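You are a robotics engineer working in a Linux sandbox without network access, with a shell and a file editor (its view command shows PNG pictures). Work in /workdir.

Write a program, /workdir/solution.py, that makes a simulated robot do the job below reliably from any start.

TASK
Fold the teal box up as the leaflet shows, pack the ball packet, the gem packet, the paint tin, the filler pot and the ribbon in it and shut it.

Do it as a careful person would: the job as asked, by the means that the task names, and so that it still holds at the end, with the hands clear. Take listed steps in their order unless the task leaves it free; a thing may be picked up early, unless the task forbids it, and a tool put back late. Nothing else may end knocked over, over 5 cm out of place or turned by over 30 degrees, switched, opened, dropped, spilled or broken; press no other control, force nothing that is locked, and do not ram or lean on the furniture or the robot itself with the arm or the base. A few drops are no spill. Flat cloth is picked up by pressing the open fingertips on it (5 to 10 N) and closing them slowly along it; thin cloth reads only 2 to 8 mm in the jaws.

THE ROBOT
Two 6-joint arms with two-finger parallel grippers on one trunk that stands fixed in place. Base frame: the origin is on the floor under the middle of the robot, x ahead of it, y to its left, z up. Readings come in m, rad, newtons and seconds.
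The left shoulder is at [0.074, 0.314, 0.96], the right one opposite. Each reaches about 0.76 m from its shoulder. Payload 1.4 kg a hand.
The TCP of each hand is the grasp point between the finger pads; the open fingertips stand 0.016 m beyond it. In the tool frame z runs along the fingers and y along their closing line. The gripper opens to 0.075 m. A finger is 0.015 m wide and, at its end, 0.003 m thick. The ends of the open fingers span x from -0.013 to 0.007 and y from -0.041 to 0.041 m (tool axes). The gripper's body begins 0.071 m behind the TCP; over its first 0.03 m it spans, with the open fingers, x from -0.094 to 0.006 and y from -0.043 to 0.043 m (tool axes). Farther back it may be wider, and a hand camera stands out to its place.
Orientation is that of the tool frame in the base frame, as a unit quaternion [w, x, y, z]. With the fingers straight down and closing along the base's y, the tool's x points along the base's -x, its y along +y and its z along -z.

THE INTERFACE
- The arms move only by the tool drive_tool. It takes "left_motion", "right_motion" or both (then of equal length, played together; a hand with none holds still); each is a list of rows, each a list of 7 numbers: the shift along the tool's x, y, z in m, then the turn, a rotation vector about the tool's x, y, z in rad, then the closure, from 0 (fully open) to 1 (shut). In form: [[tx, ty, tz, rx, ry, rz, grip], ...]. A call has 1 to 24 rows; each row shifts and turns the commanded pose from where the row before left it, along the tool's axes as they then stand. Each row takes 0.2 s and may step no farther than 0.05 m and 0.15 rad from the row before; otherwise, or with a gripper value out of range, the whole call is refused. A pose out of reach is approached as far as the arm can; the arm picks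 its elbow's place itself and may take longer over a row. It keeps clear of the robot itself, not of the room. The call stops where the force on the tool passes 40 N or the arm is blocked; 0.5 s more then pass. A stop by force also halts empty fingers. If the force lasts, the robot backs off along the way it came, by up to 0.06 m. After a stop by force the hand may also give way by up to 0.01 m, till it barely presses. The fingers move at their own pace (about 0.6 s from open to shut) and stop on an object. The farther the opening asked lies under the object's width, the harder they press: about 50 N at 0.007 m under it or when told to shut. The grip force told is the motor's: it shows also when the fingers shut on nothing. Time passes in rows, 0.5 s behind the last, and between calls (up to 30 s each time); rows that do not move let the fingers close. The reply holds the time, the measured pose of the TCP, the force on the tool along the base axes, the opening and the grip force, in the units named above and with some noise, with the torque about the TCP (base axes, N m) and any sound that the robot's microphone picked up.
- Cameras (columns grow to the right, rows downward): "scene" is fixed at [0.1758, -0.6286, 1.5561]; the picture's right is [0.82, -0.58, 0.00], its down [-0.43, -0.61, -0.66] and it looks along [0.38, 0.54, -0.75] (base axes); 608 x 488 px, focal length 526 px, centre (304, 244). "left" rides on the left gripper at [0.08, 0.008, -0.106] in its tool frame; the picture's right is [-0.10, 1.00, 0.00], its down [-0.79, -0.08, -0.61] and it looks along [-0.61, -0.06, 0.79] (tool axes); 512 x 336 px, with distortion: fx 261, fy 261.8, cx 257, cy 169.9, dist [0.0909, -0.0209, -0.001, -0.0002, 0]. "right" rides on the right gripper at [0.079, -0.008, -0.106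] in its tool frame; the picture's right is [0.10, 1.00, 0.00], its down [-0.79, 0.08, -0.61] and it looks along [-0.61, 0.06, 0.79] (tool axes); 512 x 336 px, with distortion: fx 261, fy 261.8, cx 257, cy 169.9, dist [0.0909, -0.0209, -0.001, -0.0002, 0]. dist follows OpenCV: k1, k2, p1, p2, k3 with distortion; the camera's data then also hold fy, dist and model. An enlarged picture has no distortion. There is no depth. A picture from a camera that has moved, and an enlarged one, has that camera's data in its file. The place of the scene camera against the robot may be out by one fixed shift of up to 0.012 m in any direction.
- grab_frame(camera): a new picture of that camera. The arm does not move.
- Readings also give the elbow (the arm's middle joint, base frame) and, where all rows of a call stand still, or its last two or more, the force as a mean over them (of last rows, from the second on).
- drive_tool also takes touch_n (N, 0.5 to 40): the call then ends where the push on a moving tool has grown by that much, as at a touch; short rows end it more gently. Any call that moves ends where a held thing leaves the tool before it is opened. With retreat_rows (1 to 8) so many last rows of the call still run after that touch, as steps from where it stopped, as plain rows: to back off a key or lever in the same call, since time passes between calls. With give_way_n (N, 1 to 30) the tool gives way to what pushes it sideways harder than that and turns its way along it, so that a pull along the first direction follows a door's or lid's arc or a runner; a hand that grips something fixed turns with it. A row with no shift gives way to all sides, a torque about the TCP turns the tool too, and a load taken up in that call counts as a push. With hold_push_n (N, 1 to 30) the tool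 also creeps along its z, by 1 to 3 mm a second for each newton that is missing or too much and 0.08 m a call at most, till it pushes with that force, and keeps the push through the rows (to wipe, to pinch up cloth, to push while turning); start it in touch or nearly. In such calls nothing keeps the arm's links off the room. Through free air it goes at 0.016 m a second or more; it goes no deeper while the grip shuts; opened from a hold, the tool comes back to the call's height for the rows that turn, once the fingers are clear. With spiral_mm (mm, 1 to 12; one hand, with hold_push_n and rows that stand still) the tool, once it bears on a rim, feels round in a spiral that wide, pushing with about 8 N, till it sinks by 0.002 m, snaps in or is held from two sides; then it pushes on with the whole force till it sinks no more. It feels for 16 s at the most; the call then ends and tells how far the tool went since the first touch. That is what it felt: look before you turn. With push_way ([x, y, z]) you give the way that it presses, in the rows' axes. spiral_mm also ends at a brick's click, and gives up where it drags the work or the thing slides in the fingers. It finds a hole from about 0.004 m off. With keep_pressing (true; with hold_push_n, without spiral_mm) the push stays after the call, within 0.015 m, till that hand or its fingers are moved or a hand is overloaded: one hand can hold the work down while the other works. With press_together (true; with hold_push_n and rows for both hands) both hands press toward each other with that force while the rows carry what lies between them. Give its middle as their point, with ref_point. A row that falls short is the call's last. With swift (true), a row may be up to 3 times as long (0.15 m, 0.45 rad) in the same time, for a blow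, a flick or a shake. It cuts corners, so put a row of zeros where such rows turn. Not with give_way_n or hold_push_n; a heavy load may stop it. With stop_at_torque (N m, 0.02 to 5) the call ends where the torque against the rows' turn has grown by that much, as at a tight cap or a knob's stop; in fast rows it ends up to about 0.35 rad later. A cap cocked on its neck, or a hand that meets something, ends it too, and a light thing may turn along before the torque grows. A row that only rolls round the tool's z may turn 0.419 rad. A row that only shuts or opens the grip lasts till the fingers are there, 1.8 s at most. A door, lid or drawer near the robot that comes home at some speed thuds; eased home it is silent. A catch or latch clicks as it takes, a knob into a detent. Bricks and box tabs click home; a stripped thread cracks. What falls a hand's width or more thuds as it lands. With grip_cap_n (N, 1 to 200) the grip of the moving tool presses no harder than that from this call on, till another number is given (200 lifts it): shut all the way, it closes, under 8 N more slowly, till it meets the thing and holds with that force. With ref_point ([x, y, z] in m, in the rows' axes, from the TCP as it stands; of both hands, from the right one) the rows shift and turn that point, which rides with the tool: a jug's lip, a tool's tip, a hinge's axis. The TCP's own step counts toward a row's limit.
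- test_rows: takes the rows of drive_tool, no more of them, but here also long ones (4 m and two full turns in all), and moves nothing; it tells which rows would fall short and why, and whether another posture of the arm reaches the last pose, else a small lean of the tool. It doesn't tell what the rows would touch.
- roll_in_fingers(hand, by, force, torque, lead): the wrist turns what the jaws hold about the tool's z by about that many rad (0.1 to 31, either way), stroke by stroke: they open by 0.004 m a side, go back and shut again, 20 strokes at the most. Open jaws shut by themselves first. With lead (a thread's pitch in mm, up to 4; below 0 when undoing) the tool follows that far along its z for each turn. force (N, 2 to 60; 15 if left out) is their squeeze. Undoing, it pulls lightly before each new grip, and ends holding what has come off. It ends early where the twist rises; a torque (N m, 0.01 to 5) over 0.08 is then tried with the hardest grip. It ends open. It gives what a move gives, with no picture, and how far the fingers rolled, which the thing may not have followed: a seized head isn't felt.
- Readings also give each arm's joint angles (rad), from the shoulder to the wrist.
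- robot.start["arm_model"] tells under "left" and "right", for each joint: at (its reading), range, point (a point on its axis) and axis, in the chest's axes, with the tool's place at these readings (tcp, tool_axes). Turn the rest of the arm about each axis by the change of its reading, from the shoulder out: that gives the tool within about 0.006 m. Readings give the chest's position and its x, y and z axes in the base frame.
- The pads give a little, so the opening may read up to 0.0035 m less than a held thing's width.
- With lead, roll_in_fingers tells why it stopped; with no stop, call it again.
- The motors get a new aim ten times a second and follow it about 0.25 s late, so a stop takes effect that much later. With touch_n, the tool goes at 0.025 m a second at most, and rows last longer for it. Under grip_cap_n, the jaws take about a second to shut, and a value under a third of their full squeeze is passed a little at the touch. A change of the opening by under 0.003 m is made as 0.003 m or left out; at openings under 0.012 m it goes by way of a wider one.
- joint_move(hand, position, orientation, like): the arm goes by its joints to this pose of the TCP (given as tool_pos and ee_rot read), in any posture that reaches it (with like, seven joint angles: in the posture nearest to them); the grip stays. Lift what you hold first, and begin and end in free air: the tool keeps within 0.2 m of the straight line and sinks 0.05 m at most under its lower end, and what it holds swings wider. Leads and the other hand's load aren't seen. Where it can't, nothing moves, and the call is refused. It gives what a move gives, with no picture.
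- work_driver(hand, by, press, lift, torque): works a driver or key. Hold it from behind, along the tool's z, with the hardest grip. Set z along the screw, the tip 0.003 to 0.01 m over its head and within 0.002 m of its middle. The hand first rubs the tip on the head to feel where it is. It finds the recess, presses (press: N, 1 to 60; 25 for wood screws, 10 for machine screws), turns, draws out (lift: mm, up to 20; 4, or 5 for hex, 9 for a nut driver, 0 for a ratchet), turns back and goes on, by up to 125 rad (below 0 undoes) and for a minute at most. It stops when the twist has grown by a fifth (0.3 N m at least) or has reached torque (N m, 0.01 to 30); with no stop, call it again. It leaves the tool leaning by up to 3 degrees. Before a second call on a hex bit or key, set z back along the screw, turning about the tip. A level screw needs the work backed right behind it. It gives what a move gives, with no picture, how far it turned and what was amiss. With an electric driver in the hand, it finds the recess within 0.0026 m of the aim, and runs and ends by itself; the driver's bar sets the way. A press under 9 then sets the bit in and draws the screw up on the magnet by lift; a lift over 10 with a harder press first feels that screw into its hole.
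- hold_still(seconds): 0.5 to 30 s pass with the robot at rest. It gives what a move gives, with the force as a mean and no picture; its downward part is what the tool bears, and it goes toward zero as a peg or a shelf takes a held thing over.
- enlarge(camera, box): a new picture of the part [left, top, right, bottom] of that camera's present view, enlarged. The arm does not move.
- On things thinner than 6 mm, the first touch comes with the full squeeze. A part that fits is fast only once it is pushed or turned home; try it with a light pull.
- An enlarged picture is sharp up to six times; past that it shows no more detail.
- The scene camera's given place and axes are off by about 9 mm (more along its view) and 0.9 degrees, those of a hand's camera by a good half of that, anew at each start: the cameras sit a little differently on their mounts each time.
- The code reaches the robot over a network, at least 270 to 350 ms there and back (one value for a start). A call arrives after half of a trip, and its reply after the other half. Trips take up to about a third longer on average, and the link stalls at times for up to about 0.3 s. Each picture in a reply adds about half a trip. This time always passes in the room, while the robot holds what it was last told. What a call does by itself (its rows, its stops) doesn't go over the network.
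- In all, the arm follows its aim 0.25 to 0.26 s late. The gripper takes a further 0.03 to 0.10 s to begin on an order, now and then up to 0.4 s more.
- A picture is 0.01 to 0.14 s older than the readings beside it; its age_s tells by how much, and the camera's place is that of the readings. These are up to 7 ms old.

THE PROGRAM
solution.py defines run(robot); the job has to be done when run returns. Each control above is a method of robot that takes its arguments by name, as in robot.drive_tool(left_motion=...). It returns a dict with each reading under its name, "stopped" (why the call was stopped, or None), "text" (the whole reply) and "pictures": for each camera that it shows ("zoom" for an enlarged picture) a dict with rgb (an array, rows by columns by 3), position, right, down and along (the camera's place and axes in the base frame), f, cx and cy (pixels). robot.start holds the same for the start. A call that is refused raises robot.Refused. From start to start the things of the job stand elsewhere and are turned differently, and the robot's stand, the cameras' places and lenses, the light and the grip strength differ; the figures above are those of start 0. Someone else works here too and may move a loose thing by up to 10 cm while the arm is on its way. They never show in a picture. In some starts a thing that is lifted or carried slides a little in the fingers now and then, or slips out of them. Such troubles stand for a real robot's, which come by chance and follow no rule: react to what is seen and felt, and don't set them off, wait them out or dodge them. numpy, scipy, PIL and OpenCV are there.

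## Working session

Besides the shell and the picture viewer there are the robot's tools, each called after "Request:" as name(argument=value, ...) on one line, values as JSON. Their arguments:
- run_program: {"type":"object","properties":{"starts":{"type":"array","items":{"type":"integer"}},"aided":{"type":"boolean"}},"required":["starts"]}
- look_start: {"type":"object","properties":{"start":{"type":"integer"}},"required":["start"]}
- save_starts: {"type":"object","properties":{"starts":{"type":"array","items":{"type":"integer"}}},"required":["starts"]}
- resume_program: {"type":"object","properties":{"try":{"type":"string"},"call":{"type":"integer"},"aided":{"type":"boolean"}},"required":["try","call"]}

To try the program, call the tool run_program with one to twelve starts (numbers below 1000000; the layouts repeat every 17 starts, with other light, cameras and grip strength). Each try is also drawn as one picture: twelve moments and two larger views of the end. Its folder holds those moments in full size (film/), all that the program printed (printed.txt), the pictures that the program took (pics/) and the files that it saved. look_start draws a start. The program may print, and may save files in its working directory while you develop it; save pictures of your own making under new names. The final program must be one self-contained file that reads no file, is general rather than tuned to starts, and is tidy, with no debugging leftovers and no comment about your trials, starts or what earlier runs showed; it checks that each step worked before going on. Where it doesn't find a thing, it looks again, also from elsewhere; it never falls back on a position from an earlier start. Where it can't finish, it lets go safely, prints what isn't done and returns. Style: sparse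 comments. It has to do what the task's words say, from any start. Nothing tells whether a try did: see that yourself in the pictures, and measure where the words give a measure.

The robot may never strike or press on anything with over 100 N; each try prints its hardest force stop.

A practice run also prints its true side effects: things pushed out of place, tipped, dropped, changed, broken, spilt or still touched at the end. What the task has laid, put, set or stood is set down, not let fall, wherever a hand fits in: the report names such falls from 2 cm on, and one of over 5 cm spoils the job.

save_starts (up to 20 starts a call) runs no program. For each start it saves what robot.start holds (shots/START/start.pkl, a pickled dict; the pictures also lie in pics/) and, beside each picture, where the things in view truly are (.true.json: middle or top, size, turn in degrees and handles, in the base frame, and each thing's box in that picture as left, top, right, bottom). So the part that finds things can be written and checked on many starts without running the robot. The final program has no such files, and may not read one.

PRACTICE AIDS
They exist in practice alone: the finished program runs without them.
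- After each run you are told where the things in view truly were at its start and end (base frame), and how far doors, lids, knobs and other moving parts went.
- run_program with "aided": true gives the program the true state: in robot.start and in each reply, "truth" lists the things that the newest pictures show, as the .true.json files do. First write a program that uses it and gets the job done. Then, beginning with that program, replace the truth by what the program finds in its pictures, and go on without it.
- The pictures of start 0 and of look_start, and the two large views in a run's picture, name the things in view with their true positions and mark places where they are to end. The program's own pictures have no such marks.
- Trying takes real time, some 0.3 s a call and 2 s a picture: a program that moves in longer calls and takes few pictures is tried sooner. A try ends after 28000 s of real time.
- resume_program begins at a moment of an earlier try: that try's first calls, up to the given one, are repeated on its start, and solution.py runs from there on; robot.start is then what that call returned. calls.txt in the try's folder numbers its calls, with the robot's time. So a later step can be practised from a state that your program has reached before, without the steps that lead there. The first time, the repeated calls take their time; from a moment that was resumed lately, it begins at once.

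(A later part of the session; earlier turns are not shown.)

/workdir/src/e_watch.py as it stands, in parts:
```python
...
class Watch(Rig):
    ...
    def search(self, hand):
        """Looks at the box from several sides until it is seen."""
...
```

```bash
cd /workdir && cat dev.py && ls runs/091_start142 && tail -20 runs/091_start142/printed.txt
```

```text
# ---- dev harness
import pickle, io, contextlib, traceback, base64, zlib, time, sys
np.set_printoptions(suppress=True, linewidth=200, precision=1)
TN={'right side':'near','left side':'far','right front ear':'near front ear','left front ear':'far front ear','right back ear':'near back ear','left back ear':'far back ear','front wall':'front','wall top':'top','inner wall':'inner','back wall':'back','lid':'lid','lid flap':'flap','right lid wing':'near wing','left lid wing':'far wing'}
def short(n): return ''.join(w[0] for w in n.split()) if ' ' in n else n
def dump(o):
    if isinstance(o,(Hand,Chain,Box,Ground,Rig)) or type(o).__name__ in('Item',): return ('OBJ',type(o).__name__,{k:dump(v) for k,v in o.__dict__.items() if k not in('robot','left','right')})
    if isinstance(o,list): return [dump(x) for x in o]
    if isinstance(o,dict): return {k:dump(v) for k,v in o.items()}
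    return o
def load(o):
    if isinstance(o,tuple) and len(o)==3 and isinstance(o[0],str) and o[0]=='OBJ':
        c=globals()[o[1]]; x=c.__new__(c); x.__dict__.update({k:load(v) for k,v in o[2].items()}); return x
    if isinstance(o,list): return [load(x) for x in o]
    if isinstance(o,dict): return {k:load(v) for k,v in o.items()}
    return o
class Spy:
    def __init__(s,robot,n=0): s.r=robot; s.start=robot.start; s.Refused=robot.Refused; s.n=n; s.T={}; s.now={}; s.calls=[]; s.pic=None; s.t=0; s.upd(robot.start)
    def upd(s,r):
        if 'truth' in r: s.now={t['name']:t for t in r['truth']}; s.T.update(s.now)
        s.t=r.get('t',s.t)
    def folds(s): return {TN[k[9:]]:t['now'] for k,t in s.now.items() if k[9:] in TN}
    def __getattr__(s,name):
        def call(**kw):
            assert s.t<LIMIT,'time limit'; s.n+=1; r=getattr(s.r,name)(**kw); s.upd(r)
            if r.get('pictures'): s.pic=r['pictures']
            odd=[l for l in r.get('text','').split('\n') if l.startswith(('stopped','heard')) or 'out of reach' in l]
            if odd: print('  ! #%d'%s.n,' | '.join(odd).replace('; the commanded pose is now the measured one','')[:220])
            s.calls.append((s.n,name,kw,{k:v for k,v in r.items() if k not in('pictures','text')}))
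            return r
        return call
def state(spy,box=None):
    b=spy.T.get('teal box'); out=''
    if b:
        out='T(%.3f %.3f %.0f%s)'%(*b['centre'][:2],b['yaw']%360-180,' tilt%d'%b['tilt'] if b['tilt'] else '')
        if box: out+=' e(%.0f %.0f %.1f z%.1f)'%((box.spot[0]-b['centre'][0])*1e3,(box.spot[1]-b['centre'][1])*1e3,box.spot[2]/RAD-(b['yaw']%360-180),(box.pose[2,3]-TABLE-CARD/2)*1e3)
    F=spy.folds()
    for n in CREASES:
        t=F.get(n); m=box.fold[n] if box else None
        if box is None:
            if t is not None and abs(t)>3: out+=' %s %.0f'%(short(n),t)
        elif (t is not None and abs(t-m)>3) or n in state.watch: out+=' %s %.0f/%s'%(short(n),m,'%.0f'%t if t is not None else '?')
    return out
state.watch=()
LOOKS=[]; _find=find_box
def find_box(box,view,unsure=None,*a,**kw):
    t0=time.process_time(); fit=_find(box,view,unsure,*a,**kw); spy=JOB.robot; state.watch=tuple(unsure or ())
    cam=list(spy.pic)[0]; ok=fit.good and all(fit.shows(c) for c in unsure or ())
    if VERBOSE>1 or not ok or unsure: print(' look #%d %s n%d %.2f%s'%(spy.n,cam[0],fit.count,fit.share,'' if ok else ' BAD' if not fit.good else ' UNSHOWN'),state(spy,fit.box))
    pic=dict(spy.pic[cam]); pic['rgb']=cv2.imencode('.png',np.asarray(pic['rgb'],'u1'))[1]
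    LOOKS.append(dict(n=spy.n,cam=cam,pic=pic,pose=view.pose,box=(box.pose,box.fold),unsure=unsure,a=a,kw=kw,fit=(fit.box.pose,fit.box.fold,fit.count,fit.share,ok),truth=dict(spy.now),T=dict(spy.T)))
    return fit
def say(*a):
    print('  #%d'%JOB.robot.n,*[round(x,4) if isinstance(x,float) else x for x in a],re.sub(r' (front 90|near 89|far 89|nfe 90|ffe 90|near 90|far 90)','',state(JOB.robot)))
_cal=Hand.calibrate
def cal(self,s,spot,lee):
    r=_cal(self,s,spot,lee)
    if len(s)>4: print(' cal',self.name,len(s),'miss',r[1]*1e3,'dq',self.errors[:6]/RAD,'base',self.errors[6:9]*1e3,'cam',self.errors[9:12]*1e3)
    return r
Hand.calibrate=cal
def traced(cls,*names):
    for n in names:
        def f(self,*a,_f=getattr(cls,n),_n=n,**k):
            r=_f(self,*a,**k); say(_n); return r
        setattr(cls,n,f)
traced(Builder,'lock_tabs'); traced(Closer,'prop')
def rel(spy,name):
    b=spy.T.get('teal box'); t=spy.now.get(name)
    if not b or not t: return ''
    p=rot(-Z*(b['yaw']-180)*RAD)@(np.array(t['centre'])-b['centre'])
    return 'true in box (%.0f %.0f %.0f) yaw %.0f tilt %d'%(*p*1e3,(t['yaw']-b['yaw']+90)%180-90,t['tilt'])
_spot=Packer.spot_item; ITEMLOOKS=[]
def spot_item(self,item,view,near,span):
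    ok=_spot(self,item,view,near,span); spy=self.robot; t=spy.now.get(item.name)
    if not ok: print('  #%d no %s (span %.2f)'%(spy.n,item.name,span)) if span<.1 or item.pose is not None else 0
    elif item.name in self.seats: print('  #%d %s %.2f seat'%(spy.n,item.name,item.score),(self.seats[item.name][:2,3]*1e3).round(),rel(spy,item.name))
    elif span<.1 or t and np.linalg.norm(item.pose[:2,3]-t['centre'][:2])>.03: print('  #%d %s %.2f z%.0f'%(spy.n,item.name,item.score,item.pose[2,3]*1e3-740),((item.pose[:2,3]-t['centre'][:2])*1e3).round() if t else item.pose[:2,3]*1e3)
    return ok
Packer.spot_item=spot_item
_tr=Packer.transfer
def transfer(self,item):
    _tr(self,item); print('  planned',item.name,(apply(inv(self.box.pose),item.pose[:3,3])[:2]*1e3).round())
Packer.transfer=transfer
LIMIT=3000
VERBOSE=1; RESUME=[]; UNTIL=99; HOOK=None
def run(robot):
    global JOB
    with open('out.txt','w') as o, contextlib.redirect_stdout(o):
        try:
            if RESUME:
                C=[pickle.loads(zlib.decompress(base64.b64decode(r))) for r in RESUME]; C=[(n,k,load(d)) for n,k,d in C]
                n,k,JOB=min(C,key=lambda c:sum(np.linalg.norm(h.read[:3,3]-robot.start[h.name+'_tool_pos']) for h in c[2].hands)); JOB.robot=Spy(robot,n); JOB.left,JOB.right=JOB.hands; JOB.__dict__.setdefault('rivals',[]); JOB.__dict__.setdefault('home',None)
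            else: k=0; JOB=Job(Spy(robot))
            spy=JOB.robot; steps=JOB.steps()
            if HOOK: HOOK(JOB)
            for i in range(k,min(UNTIL,len(steps))):
                print('==',i,steps[i][0],'#%d t=%.0f'%(spy.n,spy.t)); ok=JOB.attempt(*steps[i])
                if i==0: print('edge',JOB.ground.edge,np.round(JOB.flat_spot(),3).tolist(),np.round(JOB.tray_spot(),3).tolist())
                if not ok: print('GAVE UP'); break
                pickle.dump((spy.n,i+1,dump(JOB)),open('state%d.pkl'%(i+1),'wb'))
            else:
                if UNTIL>len(steps): JOB.withdraw()
            print('== end #%d t=%.0f'%(spy.n,spy.t),state(spy))
        except Exception: traceback.print_exc(file=o)
        pickle.dump(LOOKS,open('looks.pkl','wb')); pickle.dump(JOB.robot.calls,open('calls.pkl','wb'))
calls.txt
film
film.png
pics
printed.txt
solution.py
A pinch is broken off: stopped in row 2 (right hand): the force on the tool passed its limit at 40 N (the readings are from after the stop); the commanded pose is now the measured one
Trouble with shutting the lid: the lid doesn't stay shut
Trouble with shutting the lid: the box has been moved
Trouble with shutting the lid: the box has been moved
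Trouble with shutting the lid: the box has been moved
Trouble with shutting the lid: the box has been moved
Not done: shutting the lid
```

```bash
cd /workdir && ls runs | grep -E "start80|start62" ; grep -n "== 10" -A60 runs/084_start80/out.txt | cut -c1-230 | head -90
```

```text
080_start62
081_start62
082_start62
083_start62
084_start80
085_start80
95:== 10 shutting the lid #806 t=1703
96-  #816 steady [-43.8  79.2  51.9] T(0.421 -0.028 0) top 81 inner 98 nbe 87 fbe 87
97- look #829 r n119 0.90 T(0.422 -0.028 1) e(-5 -7 0.0 z-0.2) back 21/? lid 3/-0 flap 66/62
98-  #829 prop T(0.422 -0.028 1) top 81 inner 98 flap 62 nw 90
99-  #840 lag -0.0 T(0.422 -0.028 1) top 81 inner 98 lid 63 flap 62 nw 90
100-  #844 tuck (66, 0, 66, 34) T(0.422 -0.028 1) top 81 inner 98 lid 64 flap 68 nw 90 fw 91
101-  #847 tuck (67, -4, 83, 28) T(0.422 -0.028 1) top 81 inner 98 lid 69 flap 77 fw 91
102-  #850 tuck (69, -7, 100, 25) T(0.422 -0.028 1) top 81 inner 98 lid 73 flap 103 nw 90 fw 90
103-  #853 tuck (71, -9, 114, 25) T(0.421 -0.030 1) top 81 inner 98 lid 81 flap 108 nw 89 fw 90
104-  #856 tuck (74, -10, 117, 24) T(0.409 -0.063 -1) top 81 inner 98 lid 80 flap 76 nw 89 fw 90
105-  #859 tuck (78, -10, 117, 24) T(0.408 -0.066 -1) top 81 inner 98 lid 84 flap 60 fw 90
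106-  #862 tuck (82, -10, 116, 20) T(0.408 -0.066 -1) top 81 inner 98 lid 84 flap 55 fw 90
107-  #862 lag -0.0116 T(0.408 -0.066 -1) top 81 inner 98 lid 84 flap 55 fw 90
108-  #865 tuck (84, -10, 113, 18) T(0.408 -0.066 -1) top 81 inner 98 lid 84 flap 52 fw 90
109-  #868 lag 0.0025 T(0.406 -0.066 -1) top 81 inner 98 lid 85 flap 48 fw 90
110-  #870 lag 0.0026 T(0.406 -0.066 -1) top 81 inner 98 lid 86 flap 40 fw 90
111-  #872 lag 0.007 T(0.406 -0.066 -1) top 81 inner 98 lid 87 flap 28 fw 90
112-  #874 lag 0.0092 T(0.406 -0.066 -1) top 81 inner 98 lid 88 flap 21 fw 90
113- look #883 r n197 0.73 UNSHOWN T(0.406 -0.066 -1) e(4 -9 -0.8 z-0.9) back 45/? lid 57/53 flap 49/29
114- look #883 r n59 0.65 BAD T(0.406 -0.066 -1) e(-5 -4 3.5 z0.2) lid 87/53 flap 89/29
115- look #885 r n171 0.85 UNSHOWN T(0.406 -0.066 -1) e(1 -6 -0.6 z-0.8) back 49/50 lid 54/53 flap 49/29
116- look #885 r n91 0.57 BAD T(0.406 -0.066 -1) e(1 -8 -0.3 z0.3) back 88/50 lid 87/53 flap 89/29
117- look #886 s n148 0.95 UNSHOWN T(0.406 -0.066 -1) e(-1 -2 0.2 z-3.4) back 49/50 lid 58/53 flap 44/29
118- look #888 r n186 0.78 UNSHOWN T(0.406 -0.066 -1) e(1 -8 -0.3 z-0.1) back 51/50 lid 53/53 flap 49/29
119- look #888 r n146 0.61 UNSHOWN T(0.406 -0.066 -1) e(2 -2 -0.5 z-2.6) back 88/50 lid 92/53 flap 89/29
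120- look #890 r n187 0.67 UNSHOWN T(0.406 -0.066 -1) e(3 -8 -0.4 z-0.9) back 52/50 lid 50/53 flap 47/29
121- look #890 r n141 0.69 T(0.406 -0.066 -1) e(2 -9 -0.5 z-0.1) back 88/50 lid 92/53 flap 89/29
122- look #891 s n150 0.96 UNSHOWN T(0.406 -0.066 -1) e(-0 -2 0.0 z-3.9) back 50/50 lid 57/53 flap 44/29
123-Trouble with shutting the lid: the box can't be made out
124- look #897 r n189 0.68 UNSHOWN T(0.406 -0.066 -1) e(4 -8 -0.5 z-0.8) back 51/50 lid 51/53 flap 49/29
125- look #897 r n140 0.68 T(0.406 -0.066 -1) e(3 -9 -0.6 z-0.3) back 88/50 lid 92/53 flap 89/29
126- look #899 r n188 0.79 UNSHOWN T(0.406 -0.066 -1) e(1 -8 -0.3 z-0.2) back 50/50 lid 54/53 flap 48/29
127- look #899 r n147 0.61 UNSHOWN T(0.406 -0.066 -1) e(2 -2 -0.4 z-2.4) back 88/50 lid 92/53 flap 89/29
128- look #900 s n149 0.95 UNSHOWN T(0.406 -0.066 -1) e(-1 -2 0.2 z-3.6) back 50/50 lid 56/53 flap 43/29
129- look #902 r n186 0.79 UNSHOWN T(0.406 -0.066 -1) e(1 -8 -0.3 z0.1) back 50/50 lid 53/53 flap 48/29
130- look #902 r n149 0.61 UNSHOWN T(0.406 -0.066 -1) e(2 -2 -0.4 z-2.6) back 88/50 lid 92/53 flap 89/29
131- look #904 r n189 0.66 UNSHOWN T(0.406 -0.066 -1) e(3 -8 -0.4 z-0.8) back 52/50 lid 50/53 flap 46/29
132- look #904 r n141 0.69 T(0.406 -0.066 -1) e(2 -9 -0.5 z0.1) back 88/50 lid 92/53 flap 89/29
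133- look #905 s n150 0.96 UNSHOWN T(0.406 -0.066 -1) e(-1 -2 0.1 z-3.7) back 50/50 lid 56/53 flap 43/29
134-Trouble with shutting the lid: the box can't be made out
135- look #911 r n188 0.70 UNSHOWN T(0.406 -0.066 -1) e(2 -9 -0.4 z-0.6) back 52/50 lid 50/53 flap 49/29
136- look #911 r n140 0.69 T(0.406 -0.066 -1) e(2 -9 -0.5 z0.2) back 88/50 lid 92/53 flap 89/29
137- look #913 r n191 0.79 UNSHOWN T(0.406 -0.066 -1) e(1 -8 -0.3 z-0.1) back 50/50 lid 54/53 flap 47/29
138- look #913 r n150 0.62 UNSHOWN T(0.406 -0.066 -1) e(2 -3 -0.4 z-2.4) back 88/50 lid 92/53 flap 89/29
139- look #914 s n151 0.96 UNSHOWN T(0.406 -0.066 -1) e(-1 -2 0.2 z-3.9) back 50/50 lid 56/53 flap 43/29
140- look #916 r n192 0.79 UNSHOWN T(0.406 -0.066 -1) e(1 -8 -0.3 z0.1) back 50/50 lid 54/53 flap 47/29
141- look #916 r n152 0.63 UNSHOWN T(0.406 -0.066 -1) e(2 -2 -0.5 z-2.4) back 88/50 lid 92/53 flap 89/29
142- look #918 r n179 0.67 UNSHOWN T(0.406 -0.066 -1) e(3 -8 -0.4 z-0.8) back 51/50 lid 51/53 flap 49/29
143- look #918 r n141 0.69 T(0.406 -0.066 -1) e(2 -9 -0.4 z-0.1) back 88/50 lid 92/53 flap 89/29
144- look #919 s n150 0.96 UNSHOWN T(0.406 -0.066 -1) e(-1 -1 0.1 z-3.8) back 49/50 lid 57/53 flap 43/29
145-Trouble with shutting the lid: the box can't be made out
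146- look #925 r n190 0.67 UNSHOWN T(0.406 -0.066 -1) e(3 -8 -0.5 z-0.4) back 51/50 lid 51/53 flap 47/29
147- look #925 r n142 0.68 T(0.406 -0.066 -1) e(3 -9 -0.6 z-0.4) back 88/50 lid 92/53 flap 89/29
148- look #927 r n198 0.83 UNSHOWN T(0.406 -0.066 -1) e(1 -8 -0.3 z-0.2) back 50/50 lid 54/53 flap 47/29
149- look #927 r n150 0.63 UNSHOWN T(0.406 -0.066 -1) e(2 -3 -0.5 z-2.3) back 88/50 lid 92/53 flap 89/29
150- look #928 s n149 0.95 UNSHOWN T(0.406 -0.066 -1) e(-0 -2 0.1 z-4.1) back 50/50 lid 57/53 flap 44/29
151- look #930 r n192 0.81 UNSHOWN T(0.406 -0.066 -1) e(1 -8 -0.3 z-0.4) back 50/50 lid 54/53 flap 49/29
152- look #930 r n150 0.62 UNSHOWN T(0.406 -0.066 -1) e(2 -3 -0.4 z-2.3) back 88/50 lid 92/53 flap 89/29
153- look #932 r n188 0.69 UNSHOWN T(0.406 -0.066 -1) e(2 -8 -0.3 z-0.7) back 52/50 lid 50/53 flap 48/29
154- look #932 r n140 0.69 T(0.406 -0.066 -1) e(2 -9 -0.5 z0.2) back 88/50 lid 92/53 flap 89/29
155- look #933 s n150 0.96 UNSHOWN T(0.406 -0.066 -1) e(-1 -2 0.1 z-3.4) back 49/50 lid 57/53 flap 43/29
```

```bash
cd /workdir && cut -c1-230 runs/085_start80/out.txt | head -70; cat src/b_box.py
```

```text
== 10 shutting the lid #806 t=1867
 look #809 r n207 0.78 T(0.406 -0.066 -1) e(1 -8 -0.4 z0.0) back 52/? lid 50/53 flap 29/29
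 look #809 r n76 0.40 BAD T(0.406 -0.066 -1) e(143 -73 -0.1 z-0.0) lid 69/53 flap 89/29
  #821 steady [-42.   77.9  51.6] T(0.406 -0.072 0) top 81 inner 98 nbe 88 nw 89
 look #824 r n247 0.75 T(0.406 -0.072 0) e(3 -8 -0.9 z-1.2) back 50/? lid 52/? flap 32/29
 look #824 r n125 0.68 T(0.406 -0.072 0) e(2 -9 -0.7 z-0.2) lid 91/? flap 89/29
  #830 root T(0.406 -0.072 0) top 81 inner 98 back 84 lid 60 nbe 89 fbe 89
  #832 slid T(0.406 -0.072 0) top 81 inner 98 lid 68 flap 29 nw 89 fw 90
  #833 lag 0.0039 T(0.406 -0.072 0) top 81 inner 98 lid 67 flap 29 nw 89
  #837 tuck (66, 0, 66, 34) T(0.406 -0.073 0) top 81 inner 98 lid 69 flap 27 nw 89
  #840 tuck (67, -4, 83, 28) T(0.409 -0.122 -3) top 81 inner 98 lid 75 flap 28 nw 89 fw 90
  #843 tuck (69, -7, 100, 25) T(0.409 -0.122 -3) top 81 inner 98 lid 76 flap 37 nw 89 fw 90
  #846 tuck (71, -9, 114, 25) T(0.409 -0.122 -3) top 81 inner 98 lid 78 flap 37 nw 89 fw 90
  #849 tuck (74, -10, 117, 24) T(0.409 -0.122 -3) top 81 inner 98 lid 80 flap 37 nw 89 fw 90
  #852 tuck (78, -10, 117, 24) T(0.409 -0.122 -3) top 81 inner 98 lid 82 flap 37 nw 89 fw 90
  #855 tuck (82, -10, 116, 20) T(0.409 -0.122 -3) top 81 inner 98 lid 85 flap 37 nw 89 fw 90
  #855 lag -0.0002 T(0.409 -0.122 -3) top 81 inner 98 lid 85 flap 37 nw 89 fw 90
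  #858 tuck (84, -10, 113, 18) T(0.409 -0.122 -3) top 81 inner 98 lid 85 flap 37 nw 89 fw 90
  #861 lag 0.0018 T(0.409 -0.122 -3) top 81 inner 98 lid 87 flap 36 nw 89
  #863 lag 0.003 T(0.409 -0.122 -3) top 81 inner 98 lid 87 flap 26 nw 89
  #865 lag 0.0078 T(0.409 -0.122 -3) top 81 inner 98 lid 88 flap 16 nw 89
  #867 lag 0.0099 T(0.409 -0.122 -3) top 81 inner 98 lid 88 flap 10 nw 89
 look #876 r n276 0.84 T(0.409 -0.122 -3) e(1 -9 -0.5 z0.5) back 45/? lid 58/52 flap 27/29 near 87/90
 look #876 r n75 0.41 BAD T(0.409 -0.122 -3) e(141 -76 -0.0 z-0.0) lid 72/52 flap 89/29
Trouble with shutting the lid: the lid doesn't stay shut
  #889 steady [-42.2  77.6  49.7] T(0.409 -0.126 -2) top 82 inner 98 nbe 88 nw 89
 look #892 r n247 0.80 T(0.409 -0.126 -2) e(2 -8 -1.4 z-0.8) back 48/? lid 53/? flap 32/29
 look #892 r n125 0.68 T(0.409 -0.126 -2) e(1 -9 -1.1 z-0.3) lid 92/? flap 89/29
  #898 root T(0.409 -0.126 -2) top 82 inner 98 back 84 lid 59 nbe 89 fbe 89
  #900 slid T(0.409 -0.126 -2) top 82 inner 98 lid 67 flap 29 nw 89 fw 90
  #901 lag -0.0007 T(0.409 -0.126 -2) top 82 inner 98 lid 68 flap 29 nw 89
  #905 tuck (66, 0, 66, 34) T(0.408 -0.126 -2) top 82 inner 98 lid 69 flap 26 nw 89
  #908 tuck (67, -4, 83, 28) T(0.414 -0.173 -4) top 82 inner 98 lid 75 flap 27 nw 88 fw 90
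  #911 tuck (69, -7, 100, 25) T(0.414 -0.181 -4) top 82 inner 98 lid 76 flap 28 nw 88 fw 90
  #914 tuck (71, -9, 114, 25) T(0.414 -0.181 -4) top 82 inner 98 lid 78 flap 28 nw 88 fw 90
  #916 tuck (74, -10, 117, 24) T(0.414 -0.181 -4) top 82 inner 98 lid 80 flap 28 nw 88 fw 90
  #919 tuck (78, -10, 117, 24) T(0.414 -0.181 -4) top 82 inner 98 lid 83 flap 28 nw 88 fw 90
  #922 tuck (82, -10, 116, 20) T(0.414 -0.181 -4) top 82 inner 98 lid 85 flap 28 nw 88 fw 90
  #922 lag -0.0001 T(0.414 -0.181 -4) top 82 inner 98 lid 85 flap 28 nw 88 fw 90
  #924 tuck (84, -10, 113, 18) T(0.414 -0.181 -4) top 82 inner 98 lid 85 flap 28 nw 88 fw 90
  #927 lag -0.0002 T(0.414 -0.181 -4) top 82 inner 98 lid 87 flap 28 nw 88
  #929 lag 0.0014 T(0.414 -0.181 -4) top 82 inner 98 lid 88 flap 28 nw 88
  #931 lag 0.0057 T(0.414 -0.181 -4) top 82 inner 98 lid 90 flap 10 nw 88
  #933 lag 0.0088 T(0.414 -0.181 -4) top 82 inner 98 lid 90 flap 10 nw 88
 look #942 r n261 0.78 T(0.414 -0.181 -4) e(-0 -8 -0.6 z0.3) back 45/? lid 59/54 flap 28/30 near 87/90 fw 86/90
 look #942 r n129 0.70 T(0.414 -0.181 -4) e(-1 -8 -0.5 z-0.5) lid 92/54 flap 89/30
Trouble with shutting the lid: the lid doesn't stay shut
  #955 steady [-42.8  79.5  49.4] T(0.414 -0.183 -3) top 82 inner 98 nbe 88 nw 88
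 look #958 r n151 0.67 UNSHOWN T(0.414 -0.183 -3) e(-0 -7 -1.1 z-0.9) back 51/? lid 49/? flap 54/30
 look #958 r n126 0.70 T(0.414 -0.183 -3) e(-1 -8 -1.1 z-0.3) lid 92/? flap 89/30
 look #959 s n152 0.95 UNSHOWN T(0.414 -0.183 -3) e(-3 -4 -0.6 z-0.7) back 50/? lid 58/? flap 57/30 far 93/89
 look #961 r n162 0.66 UNSHOWN T(0.414 -0.183 -3) e(-1 -6 -1.0 z-0.4) back 52/? lid 48/? flap 54/30
 look #961 r n135 0.69 T(0.414 -0.183 -3) e(-1 -7 -0.9 z-0.5) lid 92/? flap 89/30 far 93/89
 look #962 s n182 0.97 UNSHOWN T(0.414 -0.183 -3) e(-3 -2 -0.7 z-2.6) back 50/? lid 56/? flap 31/30 far 93/89
Trouble with shutting the lid: the box can't be made out
 look #971 r n163 0.67 UNSHOWN T(0.414 -0.183 -3) e(-1 -7 -0.9 z-0.1) back 52/50 lid 48/54 flap 49/30
 look #971 r n134 0.69 T(0.414 -0.183 -3) e(-1 -7 -0.9 z-0.7) back 88/50 lid 92/54 flap 89/30
 look #972 s n185 0.98 UNSHOWN T(0.414 -0.183 -3) e(-3 -3 -0.6 z-1.6) back 49/50 lid 56/54 flap 29/30
 look #974 r n165 0.67 UNSHOWN T(0.414 -0.183 -3) e(-1 -8 -1.1 z-0.1) back 52/50 lid 48/54 flap 50/30
 look #974 r n134 0.69 T(0.414 -0.183 -3) e(-1 -8 -1.1 z-0.5) back 88/50 lid 92/54 flap 89/30
 look #975 s n184 0.98 UNSHOWN T(0.414 -0.183 -3) e(-3 -3 -0.6 z-1.3) back 50/50 lid 56/54 flap 28/30
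Trouble with shutting the lid: the box can't be made out
 look #981 r n165 0.67 UNSHOWN T(0.414 -0.183 -3) e(-1 -7 -1.0 z0.1) back 52/50 lid 48/54 flap 51/30
 look #981 r n135 0.69 T(0.414 -0.183 -3) e(-2 -7 -0.9 z-0.7) back 88/50 lid 92/54 flap 89/30
 look #982 s n184 0.98 UNSHOWN T(0.414 -0.183 -3) e(-3 -3 -0.6 z-1.6) back 50/50 lid 56/54 flap 33/30
 look #984 r n166 0.67 UNSHOWN T(0.414 -0.183 -3) e(-1 -8 -1.0 z0.2) back 52/50 lid 47/54 flap 52/30
 look #984 r n137 0.70 T(0.414 -0.183 -3) e(-1 -7 -0.9 z-0.8) back 88/50 lid 92/54 flap 89/30
 look #985 s n185 0.98 UNSHOWN T(0.414 -0.183 -3) e(-3 -3 -0.6 z-1.8) back 49/50 lid 56/54 flap 28/30
Trouble with shutting the lid: the box can't be made out
GAVE UP


TABLE = 0.740
CARD = 0.0028


def mirrored(points):
    return [(-x, y) for x, y in points[::-1]]


def build_panels():
    """name: (parent, hinge point, hinge axis, outline) in the flat blank; x to the far side, y to the front."""
    def whole(half):
        return half + mirrored(half)

    ear = [(84.8, 83.5), (133, 83.5), (133, 122.5), (123.2, 142.3), (84.8, 142.3)]
    wing = [(76.5, -295), (122.7, -276.2), (122.7, -193.5), (114, -176.3), (104.3, -162), (95.4, -152.1),
            (86, -146.3), (76.5, -145)]
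    table = {
        "base": (None, (0, 0), X, whole([(81.5, -86.5), (81.5, 86.5)])),
        "front": ("base", (0, 86.5), X, whole([(83, 86.5), (83, 139.7)])),
        "top": ("front", (0, 139.7), X, whole([(78.8, 139.7), (78.5, 146.5)])),
        "inner": ("top", (0, 146.5), X, whole([(78.5, 146.5), (75.5, 196.5)])),
        "back": ("base", (0, -86.5), -X, whole([(81.7, -139.7), (81.7, -86.5)])),
        "lid": ("back", (0, -139.7), -X, whole([(78.2, -302.4), (78.2, -139.7)])),
        "flap": ("lid", (0, -302.4), -X, whole([(60.7, -345.3), (72.5, -302.4)])),
    }
    for side, s in SIDES.items():
        flip = list if s > 0 else mirrored
        table[side] = ("base", (81.5 * s, 0), -s * Y, flip([(81.5, -83.5), (134.8, -83.5), (134.8, 83.5), (81.5, 83.5)]))
        table[side + " front ear"] = (side, (0, 83.5), X, flip(ear))
        table[side + " back ear"] = (side, (0, -83.5), -X, flip([(x, -y) for x, y in ear[::-1]]))
        table[side + " wing"] = ("lid", (76.5 * s, 0), -s * Y, flip(wing))
        table[side + " tab"] = ("inner", (0, 196.5), X, flip([(27, 196.5), (63, 196.5), (60, 199.5), (30, 199.5)]))
    return {name: (parent, np.r_[hinge, 0] / 1000, axis, np.array(outline) / 1000)
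            for name, (parent, hinge, axis, outline) in table.items()}


def lineage(name):
    return [name] + lineage(PANELS[name][0]) if name else []


def walls(outline):
    """Outward normals and offsets of a convex outline's edges."""
    d = np.roll(outline, -1, 0) - outline
    normal = np.c_[d[:, 1], -d[:, 0]] / np.linalg.norm(d, axis=1)[:, None]
    return normal, (normal * outline).sum(1)


def beyond(outline, points):
    normal, offset = walls(outline)
    return (points[..., :2] @ normal.T - offset).max(-1)


def build_rim(step=0.005):
    """Each panel as a slab of planes (flagged where they show teal), and points along the edges of its faces."""
    slabs, rows = [], []
    for i, (name, (parent, _, _, outline)) in enumerate(PANELS.items()):
        kin = [PANELS[n][3] for n in NAMES if n == parent or PANELS[n][0] == name]
        planes = [(0, 0, 1, CARD / 2, 1), (0, 0, -1, CARD / 2, 1)]
        for a, b, normal, offset in zip(outline, np.roll(outline, -1, 0), *walls(outline)):
            length = np.linalg.norm(b - a)
            count = max(1, int(length / step))
            points = a + np.outer((np.arange(count) + 0.5) / count, b - a)
            joined = np.min([beyond(k, points + 0.001 * normal) for k in kin], 0) < 0
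            planes.append((*normal, 0, offset, joined.mean() > 0.6))
            rows += [(i, *p, z, *(b - a) / length, 0) for p in points for z in (CARD / 2, -CARD / 2) if length > 0.008]
        slabs.append(np.array(planes, float))
    rows = np.array(rows)
    return slabs, rows[:, 0].astype(int), rows[:, 1:4], rows[:, 4:7]


SIDES = {"near": -1, "far": 1}
PANELS = build_panels()
NAMES = list(PANELS)
CREASES = [n for n in NAMES[1:] if not n.endswith("tab")]
SWINGS = np.array([[crease in lineage(name) for crease in CREASES] for name in NAMES])
SLABS, RIM_PANEL, RIM_AT, RIM_WAY = build_rim()
HULLS = [np.array([(*point, z) for a, b in zip(outline, np.roll(outline, -1, 0)) for point in np.linspace(a, b, 5)[1:]
                   for z in (CARD / 2, -CARD / 2)]) for *_, outline in PANELS.values()]


def lying(x, y, yaw):
    return frame(rot(Z * yaw), [x, y, TABLE + CARD / 2])


class Box:
    """Where the base lies and how far each crease is folded (degrees)."""

    def __init__(self, pose, fold=None):
        self.pose = pose
        self.fold = dict.fromkeys(NAMES[1:], 0.0) | (fold or {})
        self.frames = {"base": pose}
        for name in NAMES[1:]:
            parent, hinge, axis, _ = PANELS[name]
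            self.frames[name] = self.frames[parent] @ about(hinge, axis * self.fold[name] * RAD)

    @property
    def spot(self):
        return self.pose[0, 3], self.pose[1, 3], np.arctan2(self.pose[1, 0], self.pose[0, 0])

    def folded(self, fold):
        return Box(self.pose, self.fold | fold)

    def moved(self, pose):
        return Box(pose, self.fold)

    def hit(self, eye, rays):
        """How far along each ray the card is met, and whether it shows teal there."""
        depth, teal = np.full(len(rays), np.inf), np.zeros(len(rays), bool)
        for name, planes in zip(NAMES, SLABS):
            back = inv(self.frames[name])
            slope = rays @ (planes[:, :3] @ back[:3, :3]).T + 1e-12
            t = (planes[:, 3] - planes[:, :3] @ apply(back, eye)) / slope
            entries = np.where(slope < 0, t, -np.inf)
            enter = entries.max(1)
            met = (enter < np.where(slope > 0, t, np.inf).min(1)) & (enter > 0) & (enter < depth)
            depth[met], teal[met] = enter[met], planes[entries[met].argmax(1), 4] > 0
        return depth, teal
```

```bash
cd /workdir && cat > /tmp/tk.py <<'E'
import sys,glob,re
for pre in sys.argv[1:]:
  for r in sorted(glob.glob('/workdir/runs/'+pre+'*')):
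    try: L=open(r+'/out.txt').read().split('== 10')[1].split('\n')
    except Exception: continue
    out=[];y0=None;st=''
    for l in L:
        if 'steady' in l: st=re.search(r'\[(.*?)\]',l).group(1)
        if ' tuck (' in l:
            m=re.search(r'T\((\S+) (\S+) (\S+?)[ )]',l); y=float(m.group(2)); y0=y if y0 is None else y0
            g=lambda n:(re.search(r' %s (-?\d+)'%n,l) or [0,'..'])[1]
            out.append('%s/%s%s'%(g('lid'),g('flap'),'(%d)'%round((y-y0)*1e3) if abs(y-y0)>.0025 else ''))
    print(r.split('/')[-1][:3],r.split('start')[1].ljust(3),'y%.2f'%(y0 or 0),'st',' '.join(st.split()[1:]),'|',' '.join(out[:16]))
E
python3 /tmp/tk.py 080 084 086 087 088 089 090
```

```text
080 17  y-0.02 st 78.5 50.8 | 64/65 71/74 72/91 74/95 76/94 81/105 82/105 84/104
080 48  y-0.10 st 76.7 49.9 | 62/70 66/80 71/97 72/102 76/104 78/111 82/110 83/109
080 54  y-0.19 st 74.9 53.9 | 59/72 62/84 69/100 71/103 74/112 76/113 80/113 81/113
080 57  y-0.04 st 78.6 50.5 | 63/69 70/80 72/98 73/102 76/105 80/112 82/111 82/110
080 58  y-0.04 st 78.1 50.4 | 61/69 65/80 69/98 72/102 74/102 77/106 81/106 83/105
080 59  y-0.07 st 78.5 51.1 | 62/63 66/78 70/92 73/94 75/94 80/99 81/99 83/97
080 60  y-0.03 st 78.8 51.8 | 62/66 69/73 71/92 73/95 77/94 78/99 82/98 83/97
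080 61  y-0.04 st 78. 51.3 | 62/75 68/84 70/105 72/111 76/114 78/114 80/113 80/113
080 62  y-0.13 st 70. 63.8 | 63/62 66/75 72/88 74/92 77/92 78/89 78/88 78/88 77/89 77/89 78/88 78/88 78/88 78/88 78/88 78/88
080 64  y-0.03 st 78.4 51.8 | 63/66 68/77 72/96 74/100 78/102 82/100 84/100 87/98
080 67  y-0.05 st 77.1 50.6 | 63/63 66/76 72/95 73/98 78/96 81/98 83/97 84/96
080 69  y-0.16 st 76.7 52.6 | 62/66 65/77 71/92 73/97 75/101 79/105 82/104 84/103
084 70  y-0.07 st 78.1 49.2 | 62/70 68/80 70/101 72/106 75/110 79/110 81/111 83/110
084 71  y-0.19 st 76.2 52.6 | 60/72 63/85 69/100 72/106 75/106 78/107 82/108 83/107
084 72  y-0.06 st 79.2 49. | 64/69 68/79 70/97 72/105 74/110 78/113 81/112 82/111
084 74  y-0.03 st 78.9 51.5 | 62/67 66/79 69/102 71/106 74/105 78/101 82/101 83/100
084 77  y-0.03 st 78.5 52. | 61/68 67/78 70/96 72/101 75/99 78/109 80/109 82/108
084 79  y-0.14 st 76.3 53.1 | 62/71 68/82 70/99 72/103 75/108 79/112 81/112 83/111
084 80  y-0.03 st 79.2 51.9 | 64/68 69/77 73/103 81/108 80/76(-35) 84/60(-38) 84/55(-38) 84/52(-38)
084 82  y-0.10 st 77.7 50. | 62/70 67/80 70/96 72/103 75/110 78/113 80/113 82/112
084 83  y-0.05 st 78.5 52.2 | 62/71 69/80 70/96 72/102 75/107 78/113 80/113 82/112
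084 84  y-0.05 st 78.5 50.5 | 61/69 69/78 70/96 72/101 75/104 78/109 80/109 83/108
084 85  y-0.02 st 78.8 51.3 | 61/70 68/81 70/99 72/105 75/107 78/109 78/109 82/108
086 102 y-0.02 st 78.2 51.3 | 62/68 67/76 70/95 70/100 75/99 78/101 82/100 83/99
086 103 y-0.16 st 77.6 52.2 | 60/70 66/81 70/100 72/106 75/106 78/110 81/110 82/109
086 105 y-0.20 st 77.6 53.1 | 60/70 63/82 70/96 72/102 75/103 77/109 80/109 83/108
086 107 y-0.05 st 77.8 51.4 | 60/70 65/80 69/97 70/100 74/99 76/109 79/108 82/107
086 109 y-0.03 st 78.3 50.5 | 61/68 65/79 71/96 72/102 75/101 77/107 82/107 82/106
086 110 y-0.07 st 78.2 51.3 | 61/68 67/76 69/97 70/100 74/98 77/108 80/107 81/106
086 111 y-0.03 st 78.5 52. | 60/69 65/80 69/98 70/102 74/101 77/100 80/99 83/98
086 112 y-0.04 st 78.5 50.1 | 60/68 65/80 69/98 72/100 74/99 77/100 80/98 82/97
086 114 y-0.04 st 78.5 51.3 | 65/73 70/84 70/104 73/111 74/113 76/113 78/113 80/113
086 115 y-0.04 st 77.5 51.7 | 61/72 65/86 70/100 72/105 75/107 78/109 81/109 83/109
086 116 y-0.13 st 77. 53.2 | 62/71 68/81 70/101 72/108 75/110 79/113 80/113 82/112
086 117 y-0.04 st 79.2 52.4 | 61/69 69/80 70/99 72/104 74/103 78/103 81/102 83/101
088 121 y-0.07 st 78.1 48.9 | 62/73 69/82 71/102 72/108 75/114 78/115 80/114 81/113
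088 123 y-0.06 st 79.3 49.1 | 63/69 68/80 71/98 71/104 74/106 78/106 81/106 83/105
088 124 y-0.05 st 76.9 51.9 | 61/69 65/81 70/94 72/98 75/98 78/99 80/99 82/99
088 125 y-0.03 st 79.2 51.1 | 63/67 69/78 71/98 72/104 75/104 79/103 81/103 83/102
088 130 y-0.14 st 76.4 52.7 | 61/67 68/75 70/94 71/99 74/99 78/104 81/103 82/102
088 135 y-0.04 st 78.9 49.5 | 63/71 68/81 70/101 71/106 74/108 78/113 81/113 82/112
089 120 y-0.16 st 77. 51.4 | 60/70 67/80 70/98 72/103 74/107 78/114 80/113 82/112
090 122 y-0.20 st 76.8 52. | 60/71 63/83 69/101 71/104 74/104 77/109 80/109 83/108
```

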